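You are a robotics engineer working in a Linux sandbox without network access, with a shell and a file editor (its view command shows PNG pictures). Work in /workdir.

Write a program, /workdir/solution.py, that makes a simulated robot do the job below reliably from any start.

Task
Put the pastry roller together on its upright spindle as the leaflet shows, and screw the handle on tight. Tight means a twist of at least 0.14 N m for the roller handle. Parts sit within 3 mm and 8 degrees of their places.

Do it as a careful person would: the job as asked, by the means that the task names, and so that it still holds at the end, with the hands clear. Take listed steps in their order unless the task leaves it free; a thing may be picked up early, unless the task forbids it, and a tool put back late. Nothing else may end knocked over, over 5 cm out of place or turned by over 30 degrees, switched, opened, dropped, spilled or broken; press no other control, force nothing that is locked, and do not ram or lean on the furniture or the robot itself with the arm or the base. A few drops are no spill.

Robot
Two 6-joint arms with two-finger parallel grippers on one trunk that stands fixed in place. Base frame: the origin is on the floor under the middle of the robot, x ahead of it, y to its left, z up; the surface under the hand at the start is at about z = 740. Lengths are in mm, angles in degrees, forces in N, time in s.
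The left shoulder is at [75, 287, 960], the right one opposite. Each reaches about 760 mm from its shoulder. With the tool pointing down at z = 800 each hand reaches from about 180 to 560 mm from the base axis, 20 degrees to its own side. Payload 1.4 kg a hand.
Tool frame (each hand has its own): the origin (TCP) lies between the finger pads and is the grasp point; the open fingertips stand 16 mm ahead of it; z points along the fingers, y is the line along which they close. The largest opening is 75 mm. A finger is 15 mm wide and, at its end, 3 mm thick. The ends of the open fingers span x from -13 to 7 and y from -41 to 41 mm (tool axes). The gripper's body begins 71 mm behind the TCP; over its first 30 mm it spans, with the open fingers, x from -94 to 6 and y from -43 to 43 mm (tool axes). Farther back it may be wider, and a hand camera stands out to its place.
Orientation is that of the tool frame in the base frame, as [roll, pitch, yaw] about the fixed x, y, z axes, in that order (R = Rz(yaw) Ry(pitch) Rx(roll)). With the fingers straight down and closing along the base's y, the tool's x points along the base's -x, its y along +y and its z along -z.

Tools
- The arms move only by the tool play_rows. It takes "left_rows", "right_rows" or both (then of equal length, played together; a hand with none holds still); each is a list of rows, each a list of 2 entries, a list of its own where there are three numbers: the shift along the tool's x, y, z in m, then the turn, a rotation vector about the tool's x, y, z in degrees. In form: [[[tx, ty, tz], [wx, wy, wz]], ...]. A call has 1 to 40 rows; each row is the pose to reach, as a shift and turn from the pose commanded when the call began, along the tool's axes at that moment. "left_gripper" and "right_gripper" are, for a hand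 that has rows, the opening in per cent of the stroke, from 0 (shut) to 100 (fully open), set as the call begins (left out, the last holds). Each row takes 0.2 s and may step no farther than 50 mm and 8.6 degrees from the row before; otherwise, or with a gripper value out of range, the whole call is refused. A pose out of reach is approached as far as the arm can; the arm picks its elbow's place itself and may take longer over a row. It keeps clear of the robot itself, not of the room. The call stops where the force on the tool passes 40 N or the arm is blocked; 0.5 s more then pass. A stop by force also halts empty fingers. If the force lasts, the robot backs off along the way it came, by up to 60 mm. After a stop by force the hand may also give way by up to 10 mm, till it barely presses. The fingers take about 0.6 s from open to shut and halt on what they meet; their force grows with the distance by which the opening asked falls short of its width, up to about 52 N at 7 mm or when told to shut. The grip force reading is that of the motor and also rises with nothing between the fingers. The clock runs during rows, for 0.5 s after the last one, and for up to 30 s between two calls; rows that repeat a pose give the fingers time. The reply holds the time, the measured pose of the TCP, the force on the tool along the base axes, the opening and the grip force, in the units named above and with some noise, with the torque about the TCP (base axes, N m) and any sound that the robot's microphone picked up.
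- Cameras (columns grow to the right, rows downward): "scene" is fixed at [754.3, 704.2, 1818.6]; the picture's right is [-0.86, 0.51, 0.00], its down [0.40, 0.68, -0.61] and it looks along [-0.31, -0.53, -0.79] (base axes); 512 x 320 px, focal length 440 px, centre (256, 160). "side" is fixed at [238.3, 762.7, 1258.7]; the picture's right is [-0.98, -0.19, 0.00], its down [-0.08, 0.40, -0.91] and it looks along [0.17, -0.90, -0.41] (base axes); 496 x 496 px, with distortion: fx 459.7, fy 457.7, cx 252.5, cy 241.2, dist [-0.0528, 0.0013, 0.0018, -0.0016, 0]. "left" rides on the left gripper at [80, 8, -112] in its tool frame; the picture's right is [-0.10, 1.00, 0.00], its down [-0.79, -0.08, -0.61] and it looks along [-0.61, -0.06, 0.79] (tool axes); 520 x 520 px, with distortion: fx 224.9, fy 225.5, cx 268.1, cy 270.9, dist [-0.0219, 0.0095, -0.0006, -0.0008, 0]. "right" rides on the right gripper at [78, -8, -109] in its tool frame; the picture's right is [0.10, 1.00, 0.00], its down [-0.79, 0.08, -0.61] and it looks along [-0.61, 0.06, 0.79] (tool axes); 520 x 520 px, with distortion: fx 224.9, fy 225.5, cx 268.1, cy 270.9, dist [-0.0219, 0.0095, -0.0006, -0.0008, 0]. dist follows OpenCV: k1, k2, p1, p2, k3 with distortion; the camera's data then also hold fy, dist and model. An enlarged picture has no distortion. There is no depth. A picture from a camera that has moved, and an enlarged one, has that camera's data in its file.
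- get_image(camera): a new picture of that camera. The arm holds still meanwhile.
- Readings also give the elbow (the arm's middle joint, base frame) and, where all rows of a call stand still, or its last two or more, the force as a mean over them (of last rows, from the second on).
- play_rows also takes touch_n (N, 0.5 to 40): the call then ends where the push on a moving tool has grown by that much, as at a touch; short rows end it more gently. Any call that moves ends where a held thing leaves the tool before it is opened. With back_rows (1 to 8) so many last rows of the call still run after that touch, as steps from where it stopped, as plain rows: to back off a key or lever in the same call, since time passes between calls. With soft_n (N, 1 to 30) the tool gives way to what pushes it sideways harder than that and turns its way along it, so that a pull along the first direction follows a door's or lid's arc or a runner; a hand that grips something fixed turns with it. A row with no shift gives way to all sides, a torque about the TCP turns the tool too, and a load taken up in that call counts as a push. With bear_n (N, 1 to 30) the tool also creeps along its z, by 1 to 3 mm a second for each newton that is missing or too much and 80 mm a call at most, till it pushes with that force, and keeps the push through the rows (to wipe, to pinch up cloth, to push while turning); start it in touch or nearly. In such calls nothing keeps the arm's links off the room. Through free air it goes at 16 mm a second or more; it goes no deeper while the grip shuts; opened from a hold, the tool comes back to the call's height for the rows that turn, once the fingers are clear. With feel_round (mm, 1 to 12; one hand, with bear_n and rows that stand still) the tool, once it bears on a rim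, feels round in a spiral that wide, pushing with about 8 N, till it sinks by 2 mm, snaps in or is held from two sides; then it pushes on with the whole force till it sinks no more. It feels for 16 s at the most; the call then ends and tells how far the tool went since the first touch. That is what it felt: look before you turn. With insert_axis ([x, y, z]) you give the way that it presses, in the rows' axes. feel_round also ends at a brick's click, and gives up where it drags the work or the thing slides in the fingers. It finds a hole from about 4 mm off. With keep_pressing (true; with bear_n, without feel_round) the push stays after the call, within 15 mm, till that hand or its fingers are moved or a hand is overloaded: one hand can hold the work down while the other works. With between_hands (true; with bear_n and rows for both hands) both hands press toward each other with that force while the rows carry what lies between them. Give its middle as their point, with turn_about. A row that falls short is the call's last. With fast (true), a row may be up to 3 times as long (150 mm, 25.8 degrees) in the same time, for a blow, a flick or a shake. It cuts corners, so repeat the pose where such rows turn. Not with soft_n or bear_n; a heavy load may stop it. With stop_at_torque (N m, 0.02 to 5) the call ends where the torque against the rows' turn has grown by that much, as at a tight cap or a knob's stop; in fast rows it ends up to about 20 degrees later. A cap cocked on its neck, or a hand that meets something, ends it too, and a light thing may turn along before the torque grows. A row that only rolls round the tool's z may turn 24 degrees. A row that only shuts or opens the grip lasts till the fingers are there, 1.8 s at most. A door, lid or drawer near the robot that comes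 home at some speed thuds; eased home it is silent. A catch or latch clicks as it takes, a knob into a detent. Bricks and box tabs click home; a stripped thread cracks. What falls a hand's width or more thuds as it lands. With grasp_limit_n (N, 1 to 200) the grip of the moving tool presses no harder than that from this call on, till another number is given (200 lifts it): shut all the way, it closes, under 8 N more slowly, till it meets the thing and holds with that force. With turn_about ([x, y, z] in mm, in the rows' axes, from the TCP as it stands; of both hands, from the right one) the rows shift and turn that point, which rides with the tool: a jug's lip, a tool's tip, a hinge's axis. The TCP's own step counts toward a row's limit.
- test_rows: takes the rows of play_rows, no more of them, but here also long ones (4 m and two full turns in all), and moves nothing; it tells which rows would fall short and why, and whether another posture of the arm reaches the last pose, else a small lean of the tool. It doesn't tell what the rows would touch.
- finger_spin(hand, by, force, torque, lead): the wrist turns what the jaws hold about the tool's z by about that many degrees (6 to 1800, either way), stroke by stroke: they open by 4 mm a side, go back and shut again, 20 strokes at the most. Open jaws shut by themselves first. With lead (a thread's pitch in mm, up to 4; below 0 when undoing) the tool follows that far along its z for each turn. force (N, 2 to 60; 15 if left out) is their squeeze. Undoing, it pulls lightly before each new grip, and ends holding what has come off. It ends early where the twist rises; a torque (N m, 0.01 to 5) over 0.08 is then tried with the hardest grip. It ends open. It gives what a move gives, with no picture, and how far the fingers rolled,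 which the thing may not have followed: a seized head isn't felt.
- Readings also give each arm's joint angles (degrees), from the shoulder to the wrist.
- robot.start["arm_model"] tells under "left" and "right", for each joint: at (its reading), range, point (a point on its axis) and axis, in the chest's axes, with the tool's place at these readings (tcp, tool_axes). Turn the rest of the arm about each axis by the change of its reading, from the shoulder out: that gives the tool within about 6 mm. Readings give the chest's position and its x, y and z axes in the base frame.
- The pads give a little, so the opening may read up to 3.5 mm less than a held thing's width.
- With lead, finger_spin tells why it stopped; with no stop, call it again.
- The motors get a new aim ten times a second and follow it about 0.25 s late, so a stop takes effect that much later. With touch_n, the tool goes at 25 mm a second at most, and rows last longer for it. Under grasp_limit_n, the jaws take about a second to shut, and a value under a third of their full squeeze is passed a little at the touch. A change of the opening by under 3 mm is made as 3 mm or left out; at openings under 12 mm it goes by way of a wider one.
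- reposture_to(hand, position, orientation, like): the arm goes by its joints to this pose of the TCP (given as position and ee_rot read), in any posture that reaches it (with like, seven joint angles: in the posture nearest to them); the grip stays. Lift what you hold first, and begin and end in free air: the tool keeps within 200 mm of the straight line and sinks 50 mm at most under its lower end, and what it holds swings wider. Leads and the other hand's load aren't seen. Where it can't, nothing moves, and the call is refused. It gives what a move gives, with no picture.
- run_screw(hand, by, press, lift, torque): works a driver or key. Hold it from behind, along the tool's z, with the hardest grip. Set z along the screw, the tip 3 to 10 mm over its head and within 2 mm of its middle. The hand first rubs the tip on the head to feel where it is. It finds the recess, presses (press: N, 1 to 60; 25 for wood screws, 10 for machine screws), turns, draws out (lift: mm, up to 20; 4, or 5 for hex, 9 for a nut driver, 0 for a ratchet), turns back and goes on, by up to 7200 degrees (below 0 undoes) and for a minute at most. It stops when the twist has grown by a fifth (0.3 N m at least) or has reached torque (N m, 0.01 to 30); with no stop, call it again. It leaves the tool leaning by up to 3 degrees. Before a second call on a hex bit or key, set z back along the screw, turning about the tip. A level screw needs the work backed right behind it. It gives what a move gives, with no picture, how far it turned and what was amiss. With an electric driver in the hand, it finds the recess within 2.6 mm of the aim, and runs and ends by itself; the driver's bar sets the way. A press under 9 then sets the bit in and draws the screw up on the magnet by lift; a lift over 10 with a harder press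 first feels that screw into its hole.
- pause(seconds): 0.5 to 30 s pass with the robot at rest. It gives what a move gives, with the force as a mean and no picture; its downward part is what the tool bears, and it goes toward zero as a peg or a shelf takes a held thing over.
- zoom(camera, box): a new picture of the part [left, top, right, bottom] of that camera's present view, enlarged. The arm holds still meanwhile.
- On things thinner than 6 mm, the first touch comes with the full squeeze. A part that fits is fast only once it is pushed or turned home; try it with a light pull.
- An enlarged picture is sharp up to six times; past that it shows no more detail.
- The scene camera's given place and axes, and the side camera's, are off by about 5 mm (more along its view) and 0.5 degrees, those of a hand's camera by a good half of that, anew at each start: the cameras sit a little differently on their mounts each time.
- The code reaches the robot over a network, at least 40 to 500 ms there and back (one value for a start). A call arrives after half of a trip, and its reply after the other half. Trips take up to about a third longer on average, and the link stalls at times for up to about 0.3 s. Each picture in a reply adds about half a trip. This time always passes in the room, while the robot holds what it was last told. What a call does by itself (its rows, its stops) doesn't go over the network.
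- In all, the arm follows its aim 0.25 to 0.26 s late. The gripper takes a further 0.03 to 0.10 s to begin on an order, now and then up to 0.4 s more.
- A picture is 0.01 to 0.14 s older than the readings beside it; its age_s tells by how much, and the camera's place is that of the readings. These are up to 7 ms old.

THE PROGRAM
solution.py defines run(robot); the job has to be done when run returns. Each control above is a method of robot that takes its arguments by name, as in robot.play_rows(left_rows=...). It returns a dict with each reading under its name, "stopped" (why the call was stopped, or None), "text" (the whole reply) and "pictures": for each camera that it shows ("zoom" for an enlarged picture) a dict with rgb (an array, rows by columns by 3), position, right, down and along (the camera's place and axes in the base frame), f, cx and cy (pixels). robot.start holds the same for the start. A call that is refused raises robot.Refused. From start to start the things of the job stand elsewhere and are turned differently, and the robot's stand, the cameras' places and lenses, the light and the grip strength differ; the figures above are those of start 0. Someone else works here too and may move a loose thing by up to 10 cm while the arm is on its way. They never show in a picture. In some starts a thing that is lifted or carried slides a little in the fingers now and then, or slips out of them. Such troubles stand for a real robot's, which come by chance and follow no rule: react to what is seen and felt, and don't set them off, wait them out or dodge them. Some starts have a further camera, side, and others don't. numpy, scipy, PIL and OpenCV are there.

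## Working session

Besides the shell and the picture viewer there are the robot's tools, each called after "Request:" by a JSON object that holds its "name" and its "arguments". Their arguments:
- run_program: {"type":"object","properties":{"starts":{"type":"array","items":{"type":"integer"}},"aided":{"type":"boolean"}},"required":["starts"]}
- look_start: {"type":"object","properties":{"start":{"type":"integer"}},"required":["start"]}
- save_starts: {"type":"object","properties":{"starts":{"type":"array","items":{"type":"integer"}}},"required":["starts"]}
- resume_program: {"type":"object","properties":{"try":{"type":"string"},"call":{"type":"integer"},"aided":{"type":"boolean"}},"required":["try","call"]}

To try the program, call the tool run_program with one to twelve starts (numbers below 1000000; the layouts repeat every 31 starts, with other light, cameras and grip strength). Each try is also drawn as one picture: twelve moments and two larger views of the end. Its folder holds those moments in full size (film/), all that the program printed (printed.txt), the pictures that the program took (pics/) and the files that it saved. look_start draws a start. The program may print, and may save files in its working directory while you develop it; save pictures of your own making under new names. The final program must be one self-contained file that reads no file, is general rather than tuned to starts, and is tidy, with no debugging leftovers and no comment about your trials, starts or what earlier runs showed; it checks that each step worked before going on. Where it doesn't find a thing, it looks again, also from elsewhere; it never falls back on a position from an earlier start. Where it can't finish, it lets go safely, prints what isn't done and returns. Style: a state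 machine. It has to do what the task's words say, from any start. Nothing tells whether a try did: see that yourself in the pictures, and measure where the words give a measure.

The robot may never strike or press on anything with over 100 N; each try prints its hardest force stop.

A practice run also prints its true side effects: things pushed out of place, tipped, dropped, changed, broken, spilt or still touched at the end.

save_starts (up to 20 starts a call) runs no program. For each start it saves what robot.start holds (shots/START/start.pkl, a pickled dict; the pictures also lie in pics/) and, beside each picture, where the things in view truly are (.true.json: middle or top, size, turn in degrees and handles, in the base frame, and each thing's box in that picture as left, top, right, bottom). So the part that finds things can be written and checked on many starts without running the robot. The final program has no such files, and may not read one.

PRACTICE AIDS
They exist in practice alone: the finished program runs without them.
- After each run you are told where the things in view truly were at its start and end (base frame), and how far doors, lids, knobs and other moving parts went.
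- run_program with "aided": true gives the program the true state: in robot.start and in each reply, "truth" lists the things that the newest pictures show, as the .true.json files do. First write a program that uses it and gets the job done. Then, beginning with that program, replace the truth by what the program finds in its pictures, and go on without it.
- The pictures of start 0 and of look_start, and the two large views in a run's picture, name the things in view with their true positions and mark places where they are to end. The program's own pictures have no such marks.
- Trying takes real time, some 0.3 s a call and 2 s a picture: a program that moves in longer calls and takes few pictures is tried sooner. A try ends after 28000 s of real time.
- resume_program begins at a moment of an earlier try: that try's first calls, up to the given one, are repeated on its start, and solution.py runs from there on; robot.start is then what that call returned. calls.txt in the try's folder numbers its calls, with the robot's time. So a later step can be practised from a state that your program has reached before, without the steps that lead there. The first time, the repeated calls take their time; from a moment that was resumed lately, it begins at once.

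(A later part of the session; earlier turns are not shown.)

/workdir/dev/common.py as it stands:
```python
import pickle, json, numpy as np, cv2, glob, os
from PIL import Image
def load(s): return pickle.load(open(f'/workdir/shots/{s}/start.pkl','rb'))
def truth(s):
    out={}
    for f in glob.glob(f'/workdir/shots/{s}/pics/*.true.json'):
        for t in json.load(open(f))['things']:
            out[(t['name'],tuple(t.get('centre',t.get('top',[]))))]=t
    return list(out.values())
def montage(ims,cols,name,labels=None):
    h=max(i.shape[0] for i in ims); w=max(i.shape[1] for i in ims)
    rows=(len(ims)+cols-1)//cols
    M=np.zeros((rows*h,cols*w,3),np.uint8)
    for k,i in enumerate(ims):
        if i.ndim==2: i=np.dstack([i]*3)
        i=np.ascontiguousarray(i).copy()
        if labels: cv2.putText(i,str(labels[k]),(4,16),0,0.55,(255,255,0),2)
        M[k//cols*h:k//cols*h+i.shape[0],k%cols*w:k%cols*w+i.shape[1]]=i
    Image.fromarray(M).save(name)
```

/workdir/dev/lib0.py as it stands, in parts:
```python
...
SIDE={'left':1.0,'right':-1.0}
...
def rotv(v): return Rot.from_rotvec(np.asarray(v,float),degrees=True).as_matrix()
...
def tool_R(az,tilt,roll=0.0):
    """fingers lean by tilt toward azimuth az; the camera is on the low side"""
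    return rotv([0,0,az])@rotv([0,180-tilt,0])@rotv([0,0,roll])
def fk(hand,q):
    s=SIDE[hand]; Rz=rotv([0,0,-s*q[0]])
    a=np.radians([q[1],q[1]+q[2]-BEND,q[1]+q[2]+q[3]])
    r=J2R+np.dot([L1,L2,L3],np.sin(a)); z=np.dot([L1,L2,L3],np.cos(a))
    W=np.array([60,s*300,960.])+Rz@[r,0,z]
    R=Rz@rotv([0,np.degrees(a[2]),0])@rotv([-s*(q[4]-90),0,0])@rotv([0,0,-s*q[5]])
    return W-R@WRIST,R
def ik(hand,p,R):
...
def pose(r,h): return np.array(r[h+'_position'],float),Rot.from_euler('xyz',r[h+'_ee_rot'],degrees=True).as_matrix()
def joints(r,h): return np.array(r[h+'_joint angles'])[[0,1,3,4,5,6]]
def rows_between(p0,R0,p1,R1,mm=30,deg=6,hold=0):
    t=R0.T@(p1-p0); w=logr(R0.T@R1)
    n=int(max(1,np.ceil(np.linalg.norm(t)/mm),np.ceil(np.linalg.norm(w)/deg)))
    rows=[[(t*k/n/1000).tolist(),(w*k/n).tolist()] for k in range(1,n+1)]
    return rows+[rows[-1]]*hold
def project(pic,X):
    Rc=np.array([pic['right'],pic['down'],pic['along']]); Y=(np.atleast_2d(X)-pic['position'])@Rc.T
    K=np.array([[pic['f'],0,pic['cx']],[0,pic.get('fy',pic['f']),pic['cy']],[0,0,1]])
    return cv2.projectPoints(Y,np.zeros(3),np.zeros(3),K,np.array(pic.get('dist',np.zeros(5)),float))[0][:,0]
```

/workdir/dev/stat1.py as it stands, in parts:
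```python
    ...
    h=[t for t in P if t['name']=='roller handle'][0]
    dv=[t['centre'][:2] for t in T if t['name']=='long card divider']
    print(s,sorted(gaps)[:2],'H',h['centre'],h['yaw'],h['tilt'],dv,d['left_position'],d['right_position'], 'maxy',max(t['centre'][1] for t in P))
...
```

```bash
cd /workdir/dev; python3 -c "
from common import *
run=sorted(glob.glob('/workdir/runs/*'))[-1]
o=pickle.load(open(run+'/out.pkl','rb')); print(str(o[0][3])[:900])"
```

```text
[{'name': 'crimping wheel', 'centre': [566.0, 182.0, 746.0], 'size': [52.0, 52.0, 12.0], 'yaw': 105.0, 'tilt': 0, 'foot_top_z': [740.0, 752.0]}, {'name': 'long spacer', 'centre': [416.0, -49.0, 749.0], 'size': [22.0, 21.0, 18.0], 'yaw': 85.0, 'tilt': 0, 'foot_top_z': [740.0, 758.0]}, {'name': 'spiked wheel', 'centre': [362.0, 271.0, 746.0], 'size': [52.0, 52.0, 12.0], 'yaw': 82.0, 'tilt': 0, 'foot_top_z': [740.0, 752.0]}, {'name': 'short spacer', 'centre': [524.0, -177.0, 745.0], 'size': [22.0, 21.0, 10.0], 'yaw': -54.0, 'tilt': 0, 'foot_top_z': [740.0, 750.0]}, {'name': 'spiked wheel', 'centre': [623.0, 50.0, 746.0], 'size': [52.0, 52.0, 12.0], 'yaw': 98.0, 'tilt': 0, 'foot_top_z': [740.0, 752.0]}, {'name': 'short spacer', 'centre': [690.0, 18.0, 745.0], 'size': [22.0, 21.0, 10.0], 'yaw': 120.0, 'tilt': 0, 'foot_top_z': [740.0, 750.0]}, {'name': 'spiked wheel', 'centre': [439.0, -162.0,
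```

```bash
cd /workdir/dev; cat > t4.py <<'E'
from common import *
from lib0 import *
from scipy.optimize import least_squares
np.set_printoptions(precision=1)
run=sorted(glob.glob('/workdir/runs/009*'))[0]
o=pickle.load(open(run+'/out.pkl','rb'))
print([sum('box' in t for t in x[3]) for x in o]); print(os.listdir(run+'/pics')[:8]); print(o[3][2].keys(), set(k for x in o for t in x[3] for k in t))
E
python3 t4.py
```

```text
[0, 0, 0, 0, 0, 0, 0, 0, 0, 0, 0, 0, 0, 0, 0, 0, 0, 0, 0, 0, 0, 0, 0, 0, 0, 0, 0, 0, 0, 0, 0, 0, 0, 0, 0, 0, 0, 0, 0, 0, 0, 0, 0, 0]
['147_right.json', '065_left.png', '112_right.json', '044_left.png', '157_right.png', '137_right.json', '140_right.json', '154_right.png']
dict_keys(['position', 'right', 'down', 'along', 'f', 'cx', 'cy', 'fy', 'dist', 'model', 'age_s', 'rgb']) {'tilt', 'foot_top_z', 'yaw', 'size', 'name', 'centre'}
```

```bash
cd /workdir/dev; cat > col.py <<'E'
from common import *
np.set_printoptions(precision=2,suppress=True,linewidth=200)
S=list(range(36))+[62,93,124,155]
crops={}; wood=[]
for s in S:
    d=load(s)
    for c in ['left','right']:
        im=d['pictures'][c]['rgb']; L=np.log(im+4.0)
        for t in json.load(open(f'../shots/{s}/pics/000_{c}.true.json'))['things']:
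            if 'box' not in t or 'divid' in t['name'] or 'moon' in t['name']: continue
            l,u,r,b=t['box']; cx,cy=(l+r)//2,(u+b)//2; h=int(max(r-l,b-u)*0.8)+3
            if min(cx,cy)<h or max(cx,cy)>=520-h: continue
            cr=im[cy-h:cy+h,cx-h:cx+h]
            crops.setdefault(t['name'],[]).append(cv2.resize(cr,(64,64),interpolation=cv2.INTER_CUBIC))
            if t['name']=='short spacer': wood.append(np.median(np.r_[cr[0],cr[-1],cr[:,0],cr[:,-1]],0))
wood=np.array(wood); print(np.percentile(wood,[2,25,50,75,98],axis=0)); print(np.percentile(np.log(wood[:,[0,2]]/wood[:,[1]]),[2,25,50,75,98],axis=0))
ims=[]
for k,v in crops.items():
    n=60 if k in('end collar','roller handle') else 30
    idx=np.linspace(0,len(v)-1,n).astype(int); ims+=[v[i] for i in idx]; print(k,len(v))
montage(ims,30,'m1.png')
E
python3 col.py
```

```text
[[124.15  97.23  58.  ]
 [144.5  113.5   71.  ]
 [159.   125.75  81.  ]
 [173.   136.12  91.  ]
 [196.66 157.7  109.  ]]
[[ 0.18 -0.58]
 [ 0.22 -0.47]
 [ 0.24 -0.43]
 [ 0.26 -0.39]
 [ 0.31 -0.31]]
crimping wheel 130
long spacer 122
spiked wheel 187
short spacer 124
end collar 63
roller handle 66
roller spindle 46
```

View /workdir/dev/m1.png

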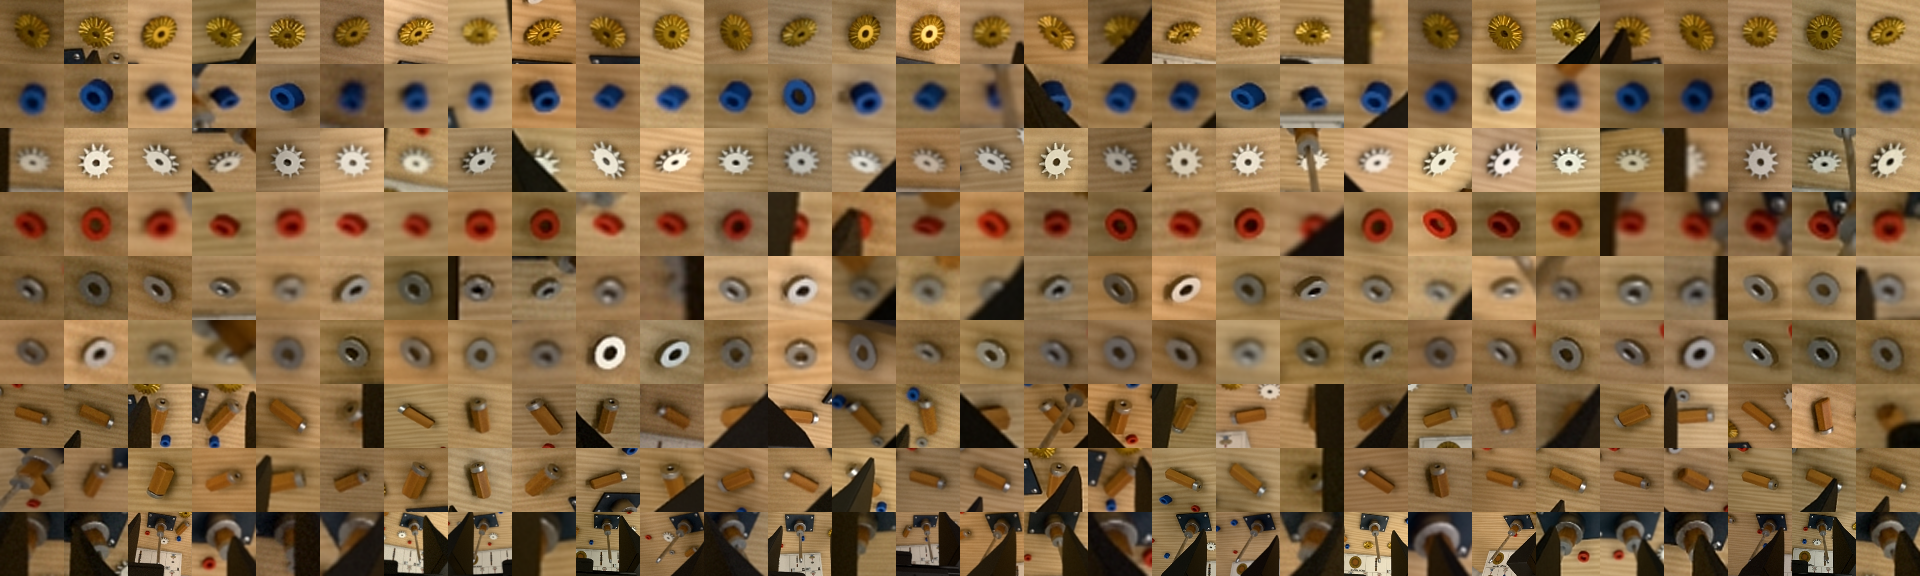

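```bash
cd /workdir/dev; cat > col2.py <<'E'
from common import *
np.set_printoptions(precision=2,suppress=True,linewidth=200)
S=list(range(36))+[62,93,124,155]
def chroma(im):
    L=np.log(cv2.GaussianBlur(im.astype('f4'),(0,0),0.8)+6)
    F=np.dstack([L[...,0]-L[...,1],L[...,2]-L[...,1],L[...,1]])
    m=(F[...,0]>0.12)&(F[...,0]<0.36)&(F[...,1]>-0.65)&(F[...,1]<-0.25)&(F[...,2]>4.2)
    return F-np.median(F[m],0),m
P={}
for s in S:
    d=load(s)
    for c in ['left','right']:
        im=d['pictures'][c]['rgb']; F,m=chroma(im)
        for t in json.load(open(f'../shots/{s}/pics/000_{c}.true.json'))['things']:
            if 'box' not in t or 'moon' in t['name'] or 'stand' in t['name']: continue
            l,u,r,b=t['box']; w,h=r-l,b-u
            P.setdefault(t['name'].replace('long card','card').replace('short card','card'),[]).append(F[u+h//5:b-h//5+1,l+w//5:r-w//5+1].reshape(-1,3))
            if t['name']=='short spacer': P.setdefault('wood',[]).append(np.r_[F[max(u-8,0),l:r],F[min(b+8,519),l:r]])
ims=[];lab=[]
for k,v in P.items():
    v=np.concatenate(v)
    H=np.histogram2d(v[:,1],v[:,0],bins=[150,125],range=[[-1.5,1.5],[-1.25,1.25]])[0]
    im=cv2.applyColorMap((255*(H/H.max())**0.3).astype('u1'),cv2.COLORMAP_INFERNO)[...,::-1]; im=cv2.resize(im,None,fx=3,fy=3,interpolation=0)
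    for g in np.arange(-1.5,1.6,0.25):
        c=(0,255,0) if abs(g)<.01 else (60,60,60)
        cv2.line(im,(int((g+1.25)*150),0),(int((g+1.25)*150),999),c); cv2.line(im,(0,int((g+1.5)*150)),(999,int((g+1.5)*150)),c)
    ims.append(im); lab.append(k)
    if k=='wood': print(np.percentile(v,[1,5,50,95,99],axis=0))
montage(ims,5,'m1.png',lab)
E
python3 col2.py
```

```text
[[-0.16 -0.28 -1.85]
 [-0.04 -0.11 -0.47]
 [ 0.   -0.01 -0.01]
 [ 0.03  0.08  0.18]
 [ 0.07  0.24  0.26]]
```

View /workdir/dev/m1.png

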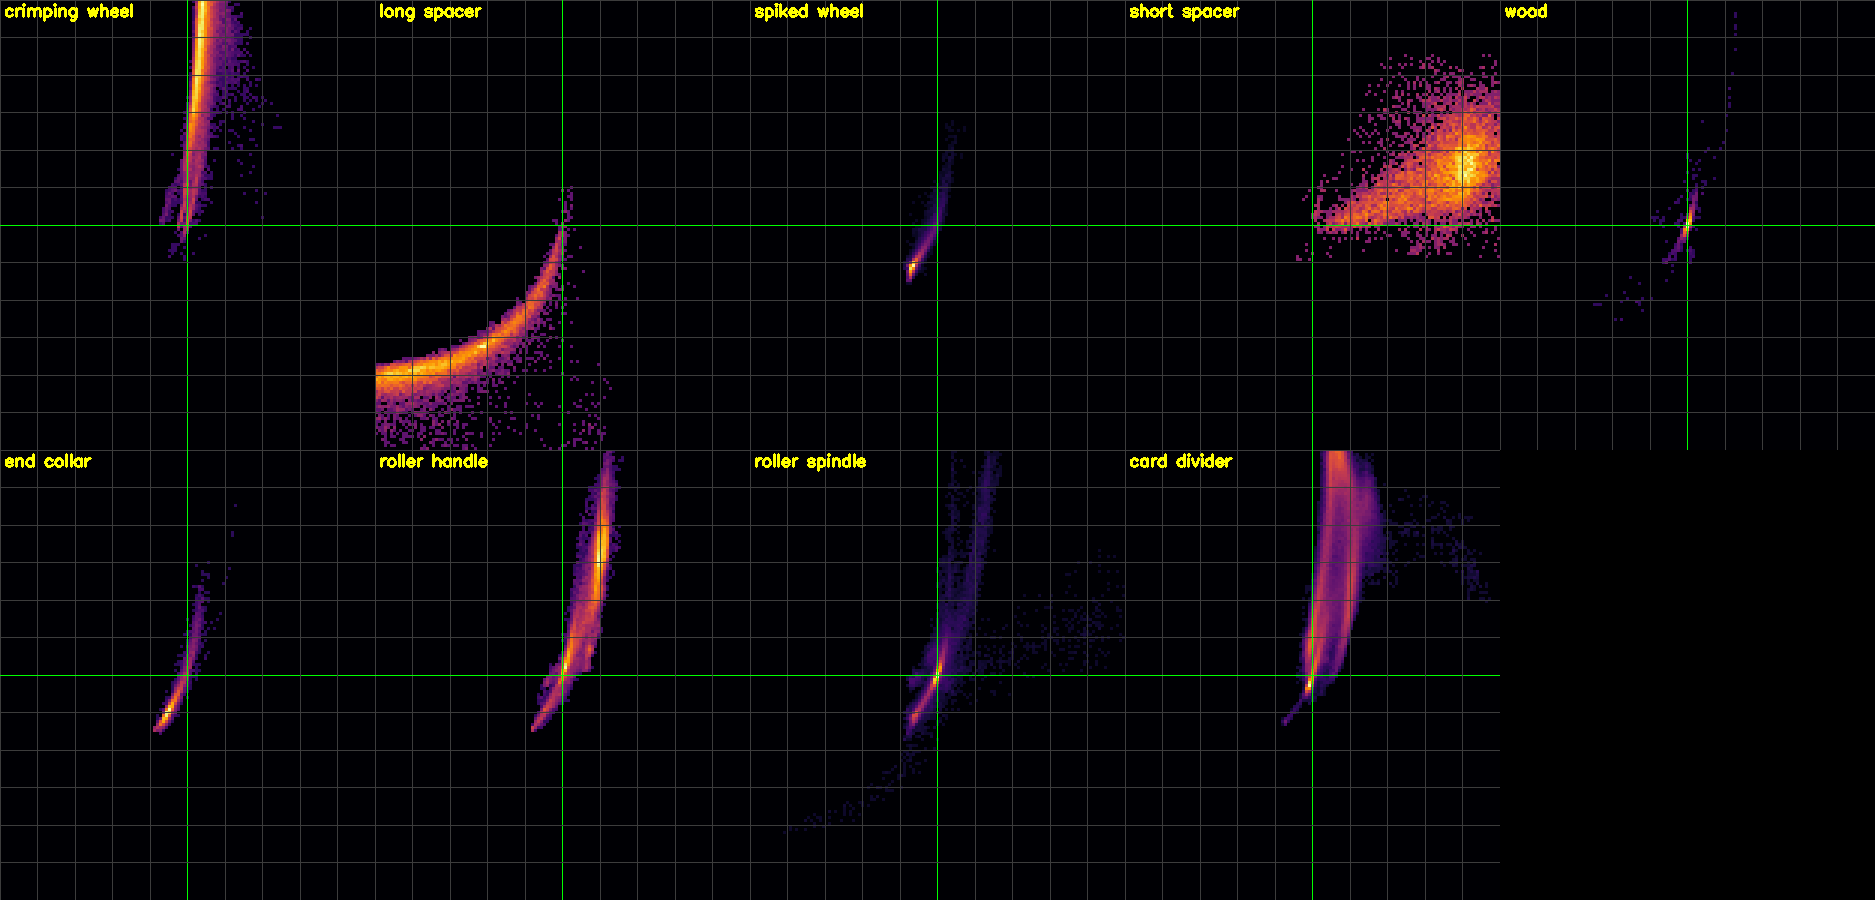

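```bash
cd /workdir/dev; cat > det0.py <<'E'
from lib0 import *
def cam_rays(pic,uv):
    K=np.array([[pic['f'],0,pic['cx']],[0,pic.get('fy',pic['f']),pic['cy']],[0,0,1]])
    n=cv2.undistortPoints(np.asarray(uv,float).reshape(-1,1,2),K,np.array(pic.get('dist',np.zeros(5)),float))[:,0]
    return np.c_[n,np.ones(len(n))]
def on_plane(pic,uv,z):
    d=cam_rays(pic,uv)@np.array([pic['right'],pic['down'],pic['along']])
    t=(z-pic['position'][2])/np.minimum(d[:,2],-1e-3)
    return pic['position']+d*t[:,None]
def chroma(im,wood=None):
    L=np.log(cv2.GaussianBlur(im.astype('f4'),(0,0),0.8)+6)
    F=np.dstack([L[...,0]-L[...,1],L[...,2]-L[...,1],L[...,1]])
    if wood is None:
        m=(F[...,0]>0.12)&(F[...,0]<0.36)&(F[...,1]>-0.65)&(F[...,1]<-0.25)&(F[...,2]>4.2)
        wood=np.median(F[m],0)
    return F-wood
def masks(F):
    a,b,l=F.transpose(2,0,1)
    return dict(red=(a>0.5)&(l>-2.2), blue=(a<-0.5)&(b>0.6)&(b+l>-0.15), plate=(a<-0.3)&(b>0.4)&(b+l<=-0.15),
      pale=(a<-0.06)&(a>-0.32)&(b>0.13)&(l>-0.7), brass=(b<-0.45)&(a<0.08-0.09*b)&(l>-1.4), orange=(b<-0.35)&(a>=0.08-0.09*b)&(a<0.5)&(l>-1.4),
      wood=(abs(a)<0.07)&(abs(b)<0.14)&(l>-0.8))
SPEC={'short spacer':('red',745,22,10),'long spacer':('blue',749,22,18),'spiked wheel':('pale',750,40,8),'crimping wheel':('brass',747,48,8),'end collar':('pale',747,26,5)}
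def blobs(pic):
    M=masks(chroma(pic['rgb'])); out=[]
    for name,(col,z,dia,hh) in SPEC.items():
        n,lab,st,cen=cv2.connectedComponentsWithStats(cv2.morphologyEx(M[col].astype('u1'),cv2.MORPH_CLOSE,np.ones((3,3))))
        for i in range(1,n):
            x,y,w,h,ar=st[i]
            if ar<10 or ar>30000 or x==0 or y==0 or x+w==lab.shape[1] or y+h==lab.shape[0]: continue
            ys,xs=np.nonzero(lab[y:y+h,x:x+w]==i); hull=cv2.convexHull(np.c_[xs+x,ys+y])[:,0]
            P=on_plane(pic,hull,z)[:,:2].astype('f4'); m=cv2.moments(P)
            if m['m00']<20: continue
            c=np.array([m['m10'],m['m01']])/m['m00']; v=c-pic['position'][:2]; dist=np.linalg.norm(v); v/=dist
            wid=np.ptp(P@[-v[1],v[0]]); ln=np.ptp(P@v); want=dia+hh*dist/(pic['position'][2]-z)
            if not(0.7<wid/dia<1.35 and 0.65<ln/want<1.35): continue
            t=np.linspace(0,6.28,24); ring=c+np.outer(np.cos(t),v)*(want/2+14)+np.outer(np.sin(t),[-v[1],v[0]])*(dia/2+12)
            u=np.clip(project(pic,np.c_[ring,np.full(24,z)]).round().astype(int),0,np.array(lab.shape[::-1])-1)
            fr=M['wood'][u[:,1],u[:,0]].mean()
            if fr>0.5: out.append(dict(name=name,p=np.r_[c,z],uv=project(pic,np.r_[c,z])[0],wood=fr,wid=wid/dia,ln=ln/want))
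    return out
E
cat > t4.py <<'E'
from common import *
from det0 import *
from scipy.optimize import least_squares
np.set_printoptions(precision=1)
res_all=[]
for run in sorted(glob.glob('/workdir/runs/009*')):
  o=pickle.load(open(run+'/out.pkl','rb')); s=int(run.split('start')[1]); T=[t for t in truth(s) if t['name'] in SPEC]
  for h,r,pic,_ in o:
    B=blobs(pic); pt,Rt=pose(r,h); Rc=np.array([pic['right'],pic['down'],pic['along']]).T; pc=pic['position']
    def cam(x):
        Rn=rotv(x[:3]); R2=Rn@Rc; return dict(pic,position=pt+x[3:]+Rn@(pc-pt),right=R2[:,0],down=R2[:,1],along=R2[:,2])
    x=np.zeros(6); ok=len(B)>=5
    for gate in [45,15,5] if ok else []:
        X=[];U=[]
        for b in B:
            c=np.array([t['centre'][:2]+[b['p'][2]] for t in T if t['name']==b['name']]); d=np.linalg.norm(project(cam(x),c)-b['uv'],axis=1)
            if d.min()<gate: X.append(c[d.argmin()]);U.append(b['uv'])
        if len(X)<5: ok=False;break
        q=least_squares(lambda x:np.r_[(project(cam(x),np.array(X))-U).ravel(),x[3:]/20],x,loss='cauchy',f_scale=gate/6); x=q.x
    if ok:
        res_all.append((s,h,joints(r,h),pt,Rt,x,np.array(X),np.array(U),{k:v for k,v in pic.items() if k!='rgb'}))
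        if s==5: print(s,h[0],joints(r,h),len(X),'rot tool',Rt.T@x[:3],'pos',x[3:],round(np.median(abs(q.fun)),2))
pickle.dump(res_all,open('poseerr.pkl','wb')); print(len(res_all))
E
python3 t4.py
```

```text
5 l [ 26.   11.4  79.3  78.6  86.3 -21.4] 8 rot tool [-0.3  4.7 -3.7] pos [2.2 4.4 2.8] 0.15
5 l [ 49.    4.1  92.4  56.4 115.6  38.3] 8 rot tool [-3.5  2.  -1.3] pos [ 6.1  9.5 -6.6] 0.31
5 l [ 35.3  16.6  80.4  50.1  72.  -24.8] 6 rot tool [-0.1  4.  -4.6] pos [ -1.6  10.2 -13.5] 0.33
5 l [30.6 -0.5 91.  65.2 98.7 21.2] 9 rot tool [-3.2  2.9 -2.3] pos [ 2.7  3.9 -4.9] 0.29
5 l [ 24.7  21.2  65.9  63.8  74.4 -26.4] 6 rot tool [-0.3  3.9 -4.4] pos [ -4.8   5.3 -10.5] 0.26
5 l [ 19.5 -16.1 106.6  58.7 100.6  17.3] 7 rot tool [-2.5  3.3 -2.4] pos [ 1.3  2.2 -3.4] 0.2
5 l [ 20.7  -5.9 101.8  51.4 107.2  23.3] 6 rot tool [-3.7  2.4 -1.6] pos [ 0.7 -1.3 -4.9] 0.11
5 l [ 8.  27.9 51.3 75.7 88.3 -5.1] 6 rot tool [-1.2  4.9 -3.6] pos [ 4.3  0.4 -1.6] 0.16
5 l [ 32.4   1.8  90.   59.1  76.7 -21.9] 8 rot tool [ 0.1  4.6 -4.7] pos [ 3.2  8.7 -8.3] 0.28
5 l [ 39.3  14.8  75.4  80.6  82.8 -36.7] 6 rot tool [ 0.8  4.8 -4.4] pos [2.5 6.9 0.3] 0.2
5 l [ 21.8  -6.2  97.8  60.6  84.2 -10.5] 9 rot tool [-1.4  4.2 -3.5] pos [-1.2  1.3 -4.5] 0.22
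5 l [37.5 13.  76.1 59.1 95.6  9.2] 7 rot tool [-2.5  3.3 -2.5] pos [-0.8  6.7 -9. ] 0.31
5 l [ 17.   -6.9 102.5  59.4 100.1  20.6] 7 rot tool [-2.8  3.2 -2.6] pos [ 2.2  3.5 -1.9] 0.17
5 l [ 7.7 22.7 65.  73.6 95.4 13.9] 5 rot tool [-3.   2.1 -2.9] pos [-3.4 -3.  -3.6] 0.17
5 l [  9.7  -6.5 136.7  20.9  93.8   7. ] 6 rot tool [-1.7  4.1 -3.1] pos [ 0.3  2.6 -3.2] 0.16
5 l [ 10.    5.2 109.9  58.   88.8  -2.9] 6 rot tool [-1.6  3.8 -3.7] pos [1.7 3.1 3.6] 0.08
5 l [ -3.7  -1.7 132.8  22.5  63.1 -40. ] 7 rot tool [ 0.4  4.1 -5.2] pos [-3.1 -1.9 -3.2] 0.24
5 r [21.4 10.6 92.1 40.2 89.  -0.3] 6 rot tool [-2.   0.2  0.5] pos [-4.1  3.8  3.7] 0.19
5 r [ 10.7  34.1  48.9  74.2  81.2 -22.1] 8 rot tool [-2.1 -0.6  1. ] pos [ 0.4 -0.9  1.4] 0.14
5 r [12.8 -9.3 97.3 61.8 86.6 -4.1] 8 rot tool [-2.2 -0.1  0.9] pos [-0.8  2.4  4.1] 0.13
5 r [ 32.5   6.5  78.1  75.  100.4  26.8] 7 rot tool [-1.8  0.8  0.9] pos [-0.5  0.7  2.1] 0.15
5 r [36.7 30.7 59.5 61.9 93.9  6.1] 7 rot tool [-1.8  0.3  0.6] pos [-3.2  1.   1.8] 0.19
5 r [ 39.3  -6.9 104.2  60.4  71.3 -38.1] 6 rot tool [-1.1 -1.2  0.7] pos [-6.5 -5.5  5.5] 0.35
5 r [ 21.6  -9.1 105.4  51.   97.8  12.2] 7 rot tool [-2.3  0.7  0.6] pos [-1.   2.6  2.8] 0.1
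5 r [ 5.3 21.9 71.6 61.7 86.4 -9.5] 5 rot tool [-2.1 -0.2  1. ] pos [ 0.3 -0.2  2.2] 0.16
5 r [ 46.2  -6.1 106.9  49.6 114.   35.3] 7 rot tool [-1.7  1.4  0.5] pos [-1.4  1.1  1.4] 0.12
5 r [ 8.8 13.  76.7 69.8 89.6 -3.9] 6 rot tool [-2.2  0.2  1. ] pos [ 3.2 -0.4  2.7] 0.12
5 r [ 20.4  -2.  141.6   9.3  88.5  -0.8] 8 rot tool [-2.4 -1.5  0.4] pos [-3.1  0.6 -3. ] 0.33
81
```

```bash
cd /workdir/dev; cat > t5.py <<'E'
from common import *
from det0 import *
from scipy.optimize import least_squares
np.set_printoptions(precision=1)
D=pickle.load(open('poseerr.pkl','rb'))
def grav(h,q):
    # lever of the hand's mass about each joint (m)
    p,R=fk(h,q); c=p+R@[-44,0,-110]; g=np.zeros(6)
    for j in range(6):
        d=np.zeros(6); d[j]=0.1; p2,R2=fk(h,q+d); g[j]=-((p2+R2@[-44,0,-110])[2]-c[2])/np.radians(0.1)/100
    return g
for s in [5,9,11]:
  for h in SIDE:
    E=[e for e in D if e[0]==s and e[1]==h]; G=[grav(h,e[2]) for e in E]
    for mode in ['joints','joints+tool','rotonly+tool','joints+tool+sag','joints+tool+sign']:
        def model(x,e,g):
            _,_,q,pt,Rt,_,X,U,pic=e
            dq=x[:6]+(x[12:18]*g if 'sag' in mode else 0)+(x[12:18]*np.tanh(g*8) if 'sign' in mode else 0)
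            p0,R0=fk(h,q); p1,R1=fk(h,q+dq); Rn=R1@R0.T
            p=pt+(0 if 'rotonly' in mode else p1-p0)+R1@x[6:9]+(x[9:12] if 'rotonly' in mode else 0)
            return Rn,p
        def res(x):
            out=[]
            for e,g in zip(E,G):
                Rn,p=model(x,e,g); pic=e[8]; Rc=Rn@np.array([pic['right'],pic['down'],pic['along']]).T
                out.append((project(dict(pic,position=p+Rn@(pic['position']-e[3]),right=Rc[:,0],down=Rc[:,1],along=Rc[:,2]),e[6])-e[7]).ravel())
            return np.r_[np.concatenate(out),x[:6]/5,x[6:9]/(10 if 'tool' in mode else 0.3),x[9:12]/10,x[12:]/2]
        r=least_squares(res,np.zeros(18),loss='soft_l1',f_scale=1)
        print(s,h,mode,len(E),'rms',np.sqrt(np.mean(r.fun[:-18]**2)).round(2),r.x[:6],r.x[6:9],r.x[9:12] if 'rotonly' in mode else '',r.x[12:] if '+s' in mode else '')
E
python3 t5.py
```

```text
5 left joints 17 rms 2.04 [-0.3  3.2 -3.   3.9  1.6  3.3] [ 0.  -0.1 -5.3]  
5 left joints+tool 17 rms 1.98 [-0.3  3.9 -2.7  3.3  1.7  3.3] [ -2.6  -0.6 -12. ]  
5 left rotonly+tool 17 rms 1.64 [0.3 1.6 1.6 1.6 1.6 3.5] [  2.3  -5.7 -11.1] [11.1  7.5 -8.7] 
5 left joints+tool+sag 17 rms 1.77 [-0.2  4.6 -7.9  3.7  2.   3.4] [  0.4  -2.4 -10.3]  [-0.  -0.3  1.7 -1.  -0.7  0. ]
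5 left joints+tool+sign 17 rms 1.9 [-0.4  2.5 -1.8 -0.5  1.7  3.2] [-5.4 -2.  -7.3]  [ 0.   0.4 -0.3  4.2  0.4  0. ]
5 right joints 11 rms 1.53 [-0.3  0.2 -0.1 -0.  -1.9  0.6] [ 0.3  0.  -2.9]  
5 right joints+tool 11 rms 1.48 [-0.4  1.  -0.1 -0.5 -1.9  0.6] [ -1.9   0.7 -10. ]  
5 right rotonly+tool 11 rms 1.14 [-0.2 -0.1 -0.1 -0.1 -2.5  0.7] [ -4.7   4.  -13. ] [  1.4  -4.  -12.6] 
5 right joints+tool+sag 11 rms 1.47 [-0.3  0.6 -0.4 -0.5 -1.8  0.6] [-1.6  0.7 -9. ]  [ 0.   0.   0.2 -0.1 -0.   0. ]
5 right joints+tool+sign 11 rms 1.48 [-0.4  0.9 -0.1 -0.5 -1.9  0.6] [ -1.9   0.7 -10. ]  [-0.   0.1 -0.   0.   0.   0. ]
9 left joints 15 rms 1.64 [-1.9  0.7 -0.5 -0.4 -5.3 -2.2] [-0.5  0.1 -0. ]  
9 left joints+tool 15 rms 1.63 [-1.7  1.  -0.3 -0.6 -5.2 -2. ] [-2.7  1.5 -2.8]  
9 left rotonly+tool 15 rms 1.76 [-3.5 -0.5 -0.5 -0.5 -6.6 -3.8] [-1.5 -4.4 -1.4] [ 0.2  6.4 -6.6] 
9 left joints+tool+sag 15 rms 1.46 [-1.7 -2.4 -1.9 -1.1 -5.2 -2.1] [-1.6  1.3  1.6]  [ 0.   0.5  1.1 -0.8  0.1 -0. ]
9 left joints+tool+sign 15 rms 1.58 [-1.8  1.  -0.3 -1.8 -5.3 -2.1] [ 0.4  1.1 -4.1]  [ 0.   0.2 -0.   0.7 -0.3 -0. ]
9 right joints 16 rms 1.83 [-0.6  1.4 -0.7  2.1  1.7  4. ] [-5.2 -0.6 -0. ]  
9 right joints+tool 16 rms 1.71 [ 0.2  1.6 -0.1  1.8  1.9  4.6] [-10.   -5.7  -3.4]  
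9 right rotonly+tool 16 rms 1.61 [-0.5  1.3  1.3  1.3  2.2  3.9] [-6.6  4.6 -9.3] [  3.9  -7.1 -11. ] 
9 right joints+tool+sag 16 rms 1.41 [-0.   5.4 -3.4  2.5  1.9  4.5] [-5.7 -3.3 -7.7]  [-0.  -0.5  0.3 -0.  -2.7  0. ]
9 right joints+tool+sign 16 rms 1.67 [ 0.2  1.4 -0.1 -2.2  1.9  4.7] [-10.8  -5.4  -3.3]  [ 0.   0.2 -0.   4.1  0.1  0. ]
11 left joints 10 rms 2.02 [-0.2  4.1 -5.1  6.4  0.4 -1.3] [ 0.2 -0.1 -1.9]  
11 left joints+tool 10 rms 2.0 [ 0.   6.5 -6.3  6.2  0.5 -1.2] [  0.1   0.2 -11.2]  
11 left rotonly+tool 10 rms 1.49 [-0.3  2.2  2.2  2.2  0.2 -1.8] [ 4.4 -4.  -8.6] [10.7  2.3 -5.9] 
11 left joints+tool+sag 10 rms 1.6 [-0.5 10.8 -8.5  6.6  0.6 -1.7] [ 6.1 -4.6 -8.4]  [-0.  -1.1  0.2  0.4 -4.1  0. ]
11 left joints+tool+sign 10 rms 1.93 [-0.2  5.1 -5.3  4.6  0.4 -1.4] [ 1.2 -0.3 -7.9]  [ 0.   0.6 -0.6  1.7 -0.  -0. ]
11 right joints 12 rms 1.72 [-0.9  1.  -1.   1.8  0.1  1.6] [ 5.6 -0.3 -2.7]  
11 right joints+tool 12 rms 1.49 [ 0.   1.6 -0.9  1.3  0.8  2.4] [  4.8  -4.5 -10.1]  
11 right rotonly+tool 12 rms 1.32 [-0.4  0.6  0.6  0.6  0.8  1.6] [  6.9   2.1 -12.5] [ 3.7 -4.4 -5.7] 
11 right joints+tool+sag 12 rms 1.3 [-0.   2.4 -1.6  1.4  0.8  2.2] [ 3.4 -3.9 -8.5]  [-0.  -0.5  0.4  0.   1.5  0. ]
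11 right joints+tool+sign 12 rms 1.42 [-0.2  0.9 -0.3 -1.7  0.6  2.1] [ 1.6 -3.9 -9.2]  [ 0.   0.1 -0.   3.1  0.4  0. ]
```

```bash
cd /workdir; cat > dev/p5.py <<'E'
eul=lambda R: Rot.from_matrix(R).as_euler('xyz',degrees=True).tolist()
def run(robot):
    f=open('log.txt','w')
    for h,p,R in [('right',[450,-130,1000],tool_R(25,25)),('right',[560,-450,900],tool_R(-15,25)),('left',[450,130,1000],tool_R(-25,25))]:
        p=np.array(p,float); q0=ik(h,p,R)[0]; st={'p':p,'R':R}
        robot.reposture_to(hand=h,position=p.tolist(),orientation=eul(R)); robot.pause(seconds=1)
        def go(q,n=3,hold=1):
            p1,R1=fk(h,q); rows=rows_between(st['p'],st['R'],p1,R1,mm=max(np.linalg.norm(p1-st['p'])/n+1e-6,0.01),hold=hold)
            r=robot.play_rows(**{h+'_rows':rows}); st.update(p=p1,R=R1)
            return ik(h,*pose(r,h))[0]-q,r
        sg=np.array([1,-1,1,-1,1,1.])
        print(h,q0,file=f)
        for d in [3,0,-3,0,3,0]:
            lag,r=go(q0+d*sg); print('d',d,lag*sg,r[h+'_contact_force'],file=f)
        for d in [-.1,-.2,-.3,-.4,-.5,-.6,-.7,-.8]:
            lag,r=go(q0+d*sg,1); print('  s',d,lag*sg,file=f)
        r=robot.pause(seconds=2); print('  p',(ik(h,*pose(r,h))[0]-q0-d*sg)*sg,file=f)
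        robot.reposture_to(hand=h,position=[330,SIDE[h]*400,1020],orientation=eul(tool_R(0,15)))
    f.close()
E
cat dev/lib0.py dev/p5.py > solution.py
```

```text
(no output)
```

Request:
{"name": "run_program", "arguments": {"starts": [5,40], "aided": true}}

```text
start 5: the program ran to its end; ended at 75 s after 54 calls; force stops 0; side effects: none; picture: runs/010_start5/film.png
truly, at the start (base frame, mm): crimping wheel middle [492.0, 142.0, 746.0], turned -177.0 degrees; long spacer middle [296.0, -103.0, 749.0], turned 42.0 degrees; spiked wheel middle [451.0, 245.0, 746.0], turned 22.0 degrees; short spacer middle [573.0, -219.0, 745.0], turned -175.0 degrees; spiked wheel middle [606.0, 170.0, 746.0], turned 79.0 degrees; short spacer middle [659.0, -84.0, 745.0], turned 130.0 degrees; spiked wheel middle [377.0, 95.0, 746.0], turned 1.0 degrees; long spacer middle [689.0, -28.0, 749.0], turned -37.0 degrees; crimping wheel middle [377.0, -70.0, 746.0], turned -102.0 degrees; end collar middle [583.0, 39.0, 744.0], turned -83.0 degrees; roller handle middle [484.0, -179.0, 754.0], turned 9.0 degrees; roller spindle middle [501.0, 4.0, 853.0], turned -89.0 degrees; long card divider middle [456.0, 334.0, 766.0], turned 1.0 degrees; short card divider middle [455.0, 370.0, 766.0], turned 1.0 degrees; divider stand middle [455.0, 388.0, 750.0], turned -89.0 degrees; short card divider middle [454.0, 406.0, 766.0], turned 1.0 degrees
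truly, at the end (base frame, mm): crimping wheel middle [492.0, 142.0, 746.0], turned -177.0 degrees; long spacer middle [296.0, -103.0, 749.0], turned 42.0 degrees; spiked wheel middle [451.0, 245.0, 746.0], turned 22.0 degrees; short spacer middle [573.0, -219.0, 745.0], turned -175.0 degrees; spiked wheel middle [606.0, 170.0, 746.0], turned 79.0 degrees; short spacer middle [659.0, -84.0, 745.0], turned 130.0 degrees; spiked wheel middle [377.0, 95.0, 746.0], turned 1.0 degrees; long spacer middle [689.0, -28.0, 749.0], turned -37.0 degrees; crimping wheel middle [377.0, -70.0, 746.0], turned -102.0 degrees; end collar middle [583.0, 39.0, 744.0], turned -83.0 degrees; roller handle middle [484.0, -179.0, 754.0], turned 9.0 degrees; short card divider middle [454.0, 406.0, 766.0], turned 1.0 degrees; short card divider middle [455.0, 370.0, 766.0], turned 1.0 degrees; short card divider middle [454.0, 442.0, 766.0], turned 1.0 degrees; long card divider middle [456.0, 334.0, 766.0], turned 1.0 degrees; divider stand middle [455.0, 388.0, 750.0], turned -89.0 degrees

start 40: the program ran to its end; ended at 77 s after 54 calls; force stops 0; side effects: none; picture: runs/010_start40/film.png
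truly, at the start (base frame, mm): crimping wheel middle [566.0, 182.0, 746.0], turned 105.0 degrees; long spacer middle [416.0, -49.0, 749.0], turned 85.0 degrees; spiked wheel middle [362.0, 271.0, 746.0], turned 82.0 degrees; short spacer middle [524.0, -177.0, 745.0], turned -54.0 degrees; spiked wheel middle [623.0, 50.0, 746.0], turned 98.0 degrees; short spacer middle [690.0, 18.0, 745.0], turned 120.0 degrees; spiked wheel middle [439.0, -162.0, 746.0], turned -124.0 degrees; long spacer middle [459.0, 108.0, 749.0], turned -145.0 degrees; crimping wheel middle [436.0, 193.0, 746.0], turned 0.0 degrees; end collar middle [529.0, -113.0, 744.0], turned -142.0 degrees; roller handle middle [601.0, -121.0, 754.0], turned 101.0 degrees; long card divider middle [444.0, 350.0, 766.0], turned 6.0 degrees; roller spindle middle [520.0, 25.0, 853.0], turned -84.0 degrees; short card divider middle [440.0, 386.0, 766.0], turned 6.0 degrees; short card divider middle [436.0, 421.0, 766.0], turned 6.0 degrees; divider stand middle [438.0, 403.0, 750.0], turned -84.0 degrees
truly, at the end (base frame, mm): crimping wheel middle [566.0, 182.0, 746.0], turned 105.0 degrees; long spacer middle [416.0, -49.0, 749.0], turned 85.0 degrees; spiked wheel middle [362.0, 271.0, 746.0], turned 82.0 degrees; short spacer middle [524.0, -177.0, 745.0], turned -54.0 degrees; spiked wheel middle [623.0, 50.0, 746.0], turned 98.0 degrees; short spacer middle [690.0, 18.0, 745.0], turned 120.0 degrees; spiked wheel middle [439.0, -162.0, 746.0], turned -124.0 degrees; long spacer middle [459.0, 108.0, 749.0], turned -145.0 degrees; crimping wheel middle [436.0, 193.0, 746.0], turned 0.0 degrees; end collar middle [529.0, -113.0, 744.0], turned -142.0 degrees; roller handle middle [601.0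, -121.0, 754.0], turned 101.0 degrees; short card divider middle [436.0, 421.0, 766.0], turned 6.0 degrees; short card divider middle [440.0, 386.0, 766.0], turned 6.0 degrees; short card divider middle [432.0, 457.0, 766.0], turned 6.0 degrees; long card divider middle [444.0, 350.0, 766.0], turned 6.0 degrees; divider stand middle [438.0, 403.0, 750.0], turned -84.0 degrees
```

```bash
cd /workdir; for d in $(ls -d runs/010*); do echo $d; cat $d/log.txt; done
```

```text
runs/010_start40
right [23.44 20.71 76.34 57.96 89.34 -1.41]
d 3 [-0.33 -1.76 -1.12 -1.47 -1.19 -0.86] [7.1, 1.8, 2.4]
d 0 [0.39 1.27 1.64 1.39 1.11 0.9 ] [-5.9, -1.5, -2.5]
d -3 [0.5  1.27 1.21 1.03 1.02 1.04] [-5.8, -1.5, -3.9]
d 0 [-0.25 -1.75 -1.08 -1.27 -0.89 -0.81] [5.9, 1.5, 1.8]
d 3 [-0.37 -1.83 -0.92 -1.2  -1.25 -0.99] [6.2, 1.6, 2.6]
d 0 [0.33 1.18 1.41 1.34 0.93 0.94] [-6.0, -0.9, -3.4]
  s -0.1 [0.44 1.33 1.57 1.46 0.99 0.96]
  s -0.2 [0.54 1.43 1.67 1.56 1.09 1.06]
  s -0.3 [0.59 1.21 1.   0.99 0.78 0.93]
  s -0.4 [0.58 1.24 1.02 0.99 0.83 0.93]
  s -0.5 [0.54 1.41 1.22 1.11 0.87 0.91]
  s -0.6 [0.5  1.46 1.27 1.22 0.91 0.88]
  s -0.7 [0.6  1.56 1.37 1.32 1.01 0.98]
  s -0.8 [0.69 1.27 1.1  0.84 1.09 0.8 ]
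  p [0.7  1.17 0.96 0.7  1.1  0.8 ]
right [-16.8   45.52  60.19  49.31  89.24  -1.64]
d 3 [-0.02 -1.91 -0.7  -2.18 -1.62 -0.66] [6.5, -0.9, 1.8]
d 0 [ 1.98  0.99  1.68 -0.52 -1.21  0.79] [-7.7, 6.2, -1.2]
d -3 [ 3.51  2.87  1.3  -2.29 -2.82  0.34] [-10.8, 11.9, 1.5]
d 0 [ 1.46 -0.06 -0.68 -3.48 -3.29 -1.19] [3.6, 2.6, 3.8]
d 3 [-0.18 -2.64 -1.16 -2.2  -2.25 -1.17] [8.8, -1.3, 0.9]
d 0 [ 2.11  0.46  1.87  0.3  -0.94  0.72] [-4.2, 6.4, 0.0]
  s -0.1 [ 2.17  0.61  2.07  0.44 -0.96  0.79]
  s -0.2 [ 2.07  0.63  1.3  -0.76 -1.73  0.7 ]
  s -0.3 [ 2.14  0.73  1.39 -0.69 -1.68  0.68]
  s -0.4 [ 2.21  0.8   1.44 -0.7  -1.57  0.57]
  s -0.5 [ 2.28  0.88  1.56 -0.58 -1.46  0.46]
  s -0.6 [ 2.37  0.88  1.48 -0.66 -1.36  0.54]
  s -0.7 [ 2.45  0.96  1.56 -0.57 -1.31  0.54]
  s -0.8 [ 2.53  1.14  1.77 -0.34 -1.22  0.62]
  p [ 2.53  1.14  1.77 -0.34 -1.22  0.62]
left [23.44 20.71 76.34 57.96 89.34 -1.41]
d 3 [-0.5  -1.97 -1.23 -1.56 -1.36 -1.01] [6.1, -2.7, 3.1]
d 0 [0.41 0.81 0.89 1.19 1.17 0.83] [-5.1, 1.5, -2.4]
d -3 [0.37 1.26 1.15 1.18 1.12 0.84] [-7.3, 0.7, -2.8]
d 0 [-0.41 -1.66 -1.39 -1.57 -0.97 -0.77] [5.7, -1.8, 1.8]
d 3 [-0.45 -1.86 -1.12 -1.65 -1.24 -0.96] [5.2, -2.1, 1.7]
d 0 [0.53 0.96 1.61 1.36 1.24 0.76] [-4.6, 1.4, -2.3]
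  s -0.1 [0.63 1.06 1.71 1.46 1.3  0.76]
  s -0.2 [0.45 1.09 0.73 0.86 1.   0.89]
  s -0.3 [0.56 1.21 0.86 0.96 1.11 0.99]
  s -0.4 [0.45 1.28 0.96 1.1  1.12 0.91]
  s -0.5 [0.56 1.4  1.09 1.21 1.22 1.02]
  s -0.6 [0.33 1.51 1.25 1.24 0.84 0.73]
  s -0.7 [0.39 1.32 1.24 1.12 0.78 0.7 ]
  s -0.8 [0.47 1.42 1.34 1.22 0.92 0.86]
  p [0.47 1.42 1.34 1.22 0.92 0.86]
runs/010_start5
right [23.44 20.71 76.34 57.96 89.34 -1.41]
d 3 [-0.47 -1.71 -0.96 -1.15 -1.46 -0.81] [6.4, 1.7, 2.2]
d 0 [0.36 1.25 1.39 1.06 1.31 0.69] [-5.3, -2.5, -3.4]
d -3 [0.46 1.4  1.73 1.35 1.41 1.  ] [-7.6, -2.2, -3.2]
d 0 [-0.28 -1.54 -1.2  -1.2  -1.13 -0.64] [6.0, 0.9, 2.9]
d 3 [-0.51 -1.43 -0.76 -0.83 -1.37 -0.84] [5.8, 1.9, 2.9]
d 0 [0.26 1.22 1.21 1.01 1.15 0.78] [-6.2, -3.3, -3.0]
  s -0.1 [0.39 1.36 1.39 1.15 1.32 0.82]
  s -0.2 [0.48 1.46 1.49 1.25 1.37 0.82]
  s -0.3 [0.58 1.56 1.59 1.35 1.47 0.92]
  s -0.4 [0.5  0.91 0.9  0.61 1.32 0.67]
  s -0.5 [0.61 0.95 0.84 0.7  1.42 0.78]
  s -0.6 [0.66 1.04 0.94 0.82 1.5  0.84]
  s -0.7 [0.76 1.14 1.04 0.92 1.6  0.94]
  s -0.8 [0.59 1.12 1.19 0.99 1.41 0.61]
  p [0.6  1.14 1.22 1.   1.41 0.62]
right [-16.8   45.52  60.19  49.31  89.24  -1.64]
d 3 [-0.37 -2.33 -1.35 -1.51 -1.47 -0.8 ] [8.2, -2.5, 1.2]
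d 0 [0.62 0.7  1.74 1.16 1.04 0.74] [-7.0, 2.8, -2.2]
d -3 [ 2.23  2.63  1.43 -0.64 -0.56  0.5 ] [-11.8, 8.1, -0.3]
d 0 [-0.04 -0.23 -0.79 -1.95 -2.24 -0.88] [4.6, -0.9, 1.3]
d 3 [-0.29 -2.62 -1.61 -1.58 -1.19 -0.64] [7.9, -2.4, 0.6]
d 0 [0.69 0.41 1.6  1.22 1.28 0.81] [-5.2, 3.7, -2.4]
  s -0.1 [0.68 0.41 0.91 0.42 0.93 0.81]
  s -0.2 [0.78 0.51 0.99 0.49 0.99 0.81]
  s -0.3 [0.83 0.6  1.09 0.61 0.97 0.87]
  s -0.4 [0.91 0.72 1.2  0.7  1.02 0.86]
  s -0.5 [0.96 0.77 1.24 0.58 0.94 0.55]
  s -0.6 [0.94 0.96 1.49 0.83 0.58 0.54]
  s -0.7 [0.93 1.09 1.42 0.52 0.4  0.44]
  s -0.8 [1.03 1.19 1.52 0.62 0.5  0.54]
  p [1.03 1.07 1.29 0.41 0.5  0.54]
left [23.44 20.71 76.34 57.96 89.34 -1.41]
d 3 [-0.33 -2.26 -1.28 -1.63 -1.12 -1.12] [6.3, -2.4, 2.5]
d 0 [0.43 0.84 0.93 1.2  0.92 0.94] [-4.5, 2.1, -3.1]
d -3 [0.48 1.42 1.38 1.35 1.03 1.13] [-7.1, 0.9, -2.0]
d 0 [-0.25 -1.84 -0.96 -1.45 -1.01 -0.9 ] [6.3, -1.9, 2.4]
d 3 [-0.51 -1.96 -1.23 -1.77 -1.21 -1.11] [6.2, -1.8, 2.2]
d 0 [0.28 1.07 1.05 1.2  0.94 1.17] [-5.0, 2.5, -2.8]
  s -0.1 [0.4  1.13 1.08 1.16 1.05 1.28]
  s -0.2 [0.43 1.23 1.2  1.28 1.07 1.23]
  s -0.3 [0.53 1.33 1.18 1.27 1.14 1.06]
  s -0.4 [0.43 1.14 0.75 0.82 0.95 0.98]
  s -0.5 [0.53 1.32 0.98 0.97 1.06 1.08]
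  s -0.6 [0.55 1.4  1.   1.01 1.12 1.1 ]
  s -0.7 [0.57 1.5  1.1  1.11 1.19 1.13]
  s -0.8 [0.42 1.37 1.   0.93 0.94 0.92]
  p [0.4  1.36 0.98 0.92 0.93 0.9 ]
```

```bash
cd /workdir/dev; cat > t6.py <<'E'
from common import *
from det0 import *
ims=[];lab=[]
for s in [0,8,12,17,26,31,16,9]:
    d=load(s); pic=d['pictures']['scene']; sp=[t for t in truth(s) if 'spindle' in t['name']][0]
    Rz=rotv([0,0,sp['yaw']+90]); sc=0.4
    u,v=np.meshgrid(np.arange(-700,550,1/sc),np.arange(-550,650,1/sc))
    P=np.stack([v,u,0*u],-1).reshape(-1,3)@Rz.T+[*sp['centre'][:2],740]
    U=project(pic,P).reshape(*u.shape,2).astype('f4'); im=cv2.remap(pic['rgb'],U[...,0],U[...,1],cv2.INTER_LINEAR)
    for g in range(-700,700,100):
        x=int((g+700)*sc); y=int((g+550)*sc); c=(255,0,0) if g==0 else (0,160,160)
        cv2.line(im,(x,0),(x,999),c,1); cv2.line(im,(0,y),(999,y),c,1)
        cv2.putText(im,str(g),(x,470),0,0.3,(255,255,0)); cv2.putText(im,str(g),(0,y),0,0.3,(255,255,0))
    ims.append(im); lab.append(s)
montage(ims,4,'m1.png',lab)
A=[];Dv=[]
for s in range(31):
    T=truth(s); sp=[t for t in T if 'spindle' in t['name']]
    if not sp: continue
    sp=sp[0]; Rz=rotv([0,0,sp['yaw']+90])
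    for t in T:
        x=Rz.T@(np.array(t['centre'])-sp['centre'])
        if t['name'] in SPEC or 'handle' in t['name']: A.append(x[:2])
        if t['name']=='long card divider': Dv.append(x[:2])
print(np.min(A,0),np.max(A,0),np.min(Dv,0),np.max(Dv,0))
E
python3 t6.py
```

```text
[-206.84 -320.92] [187.41 265.02] [-42.97 329.87] [-37.4  331.75]
```

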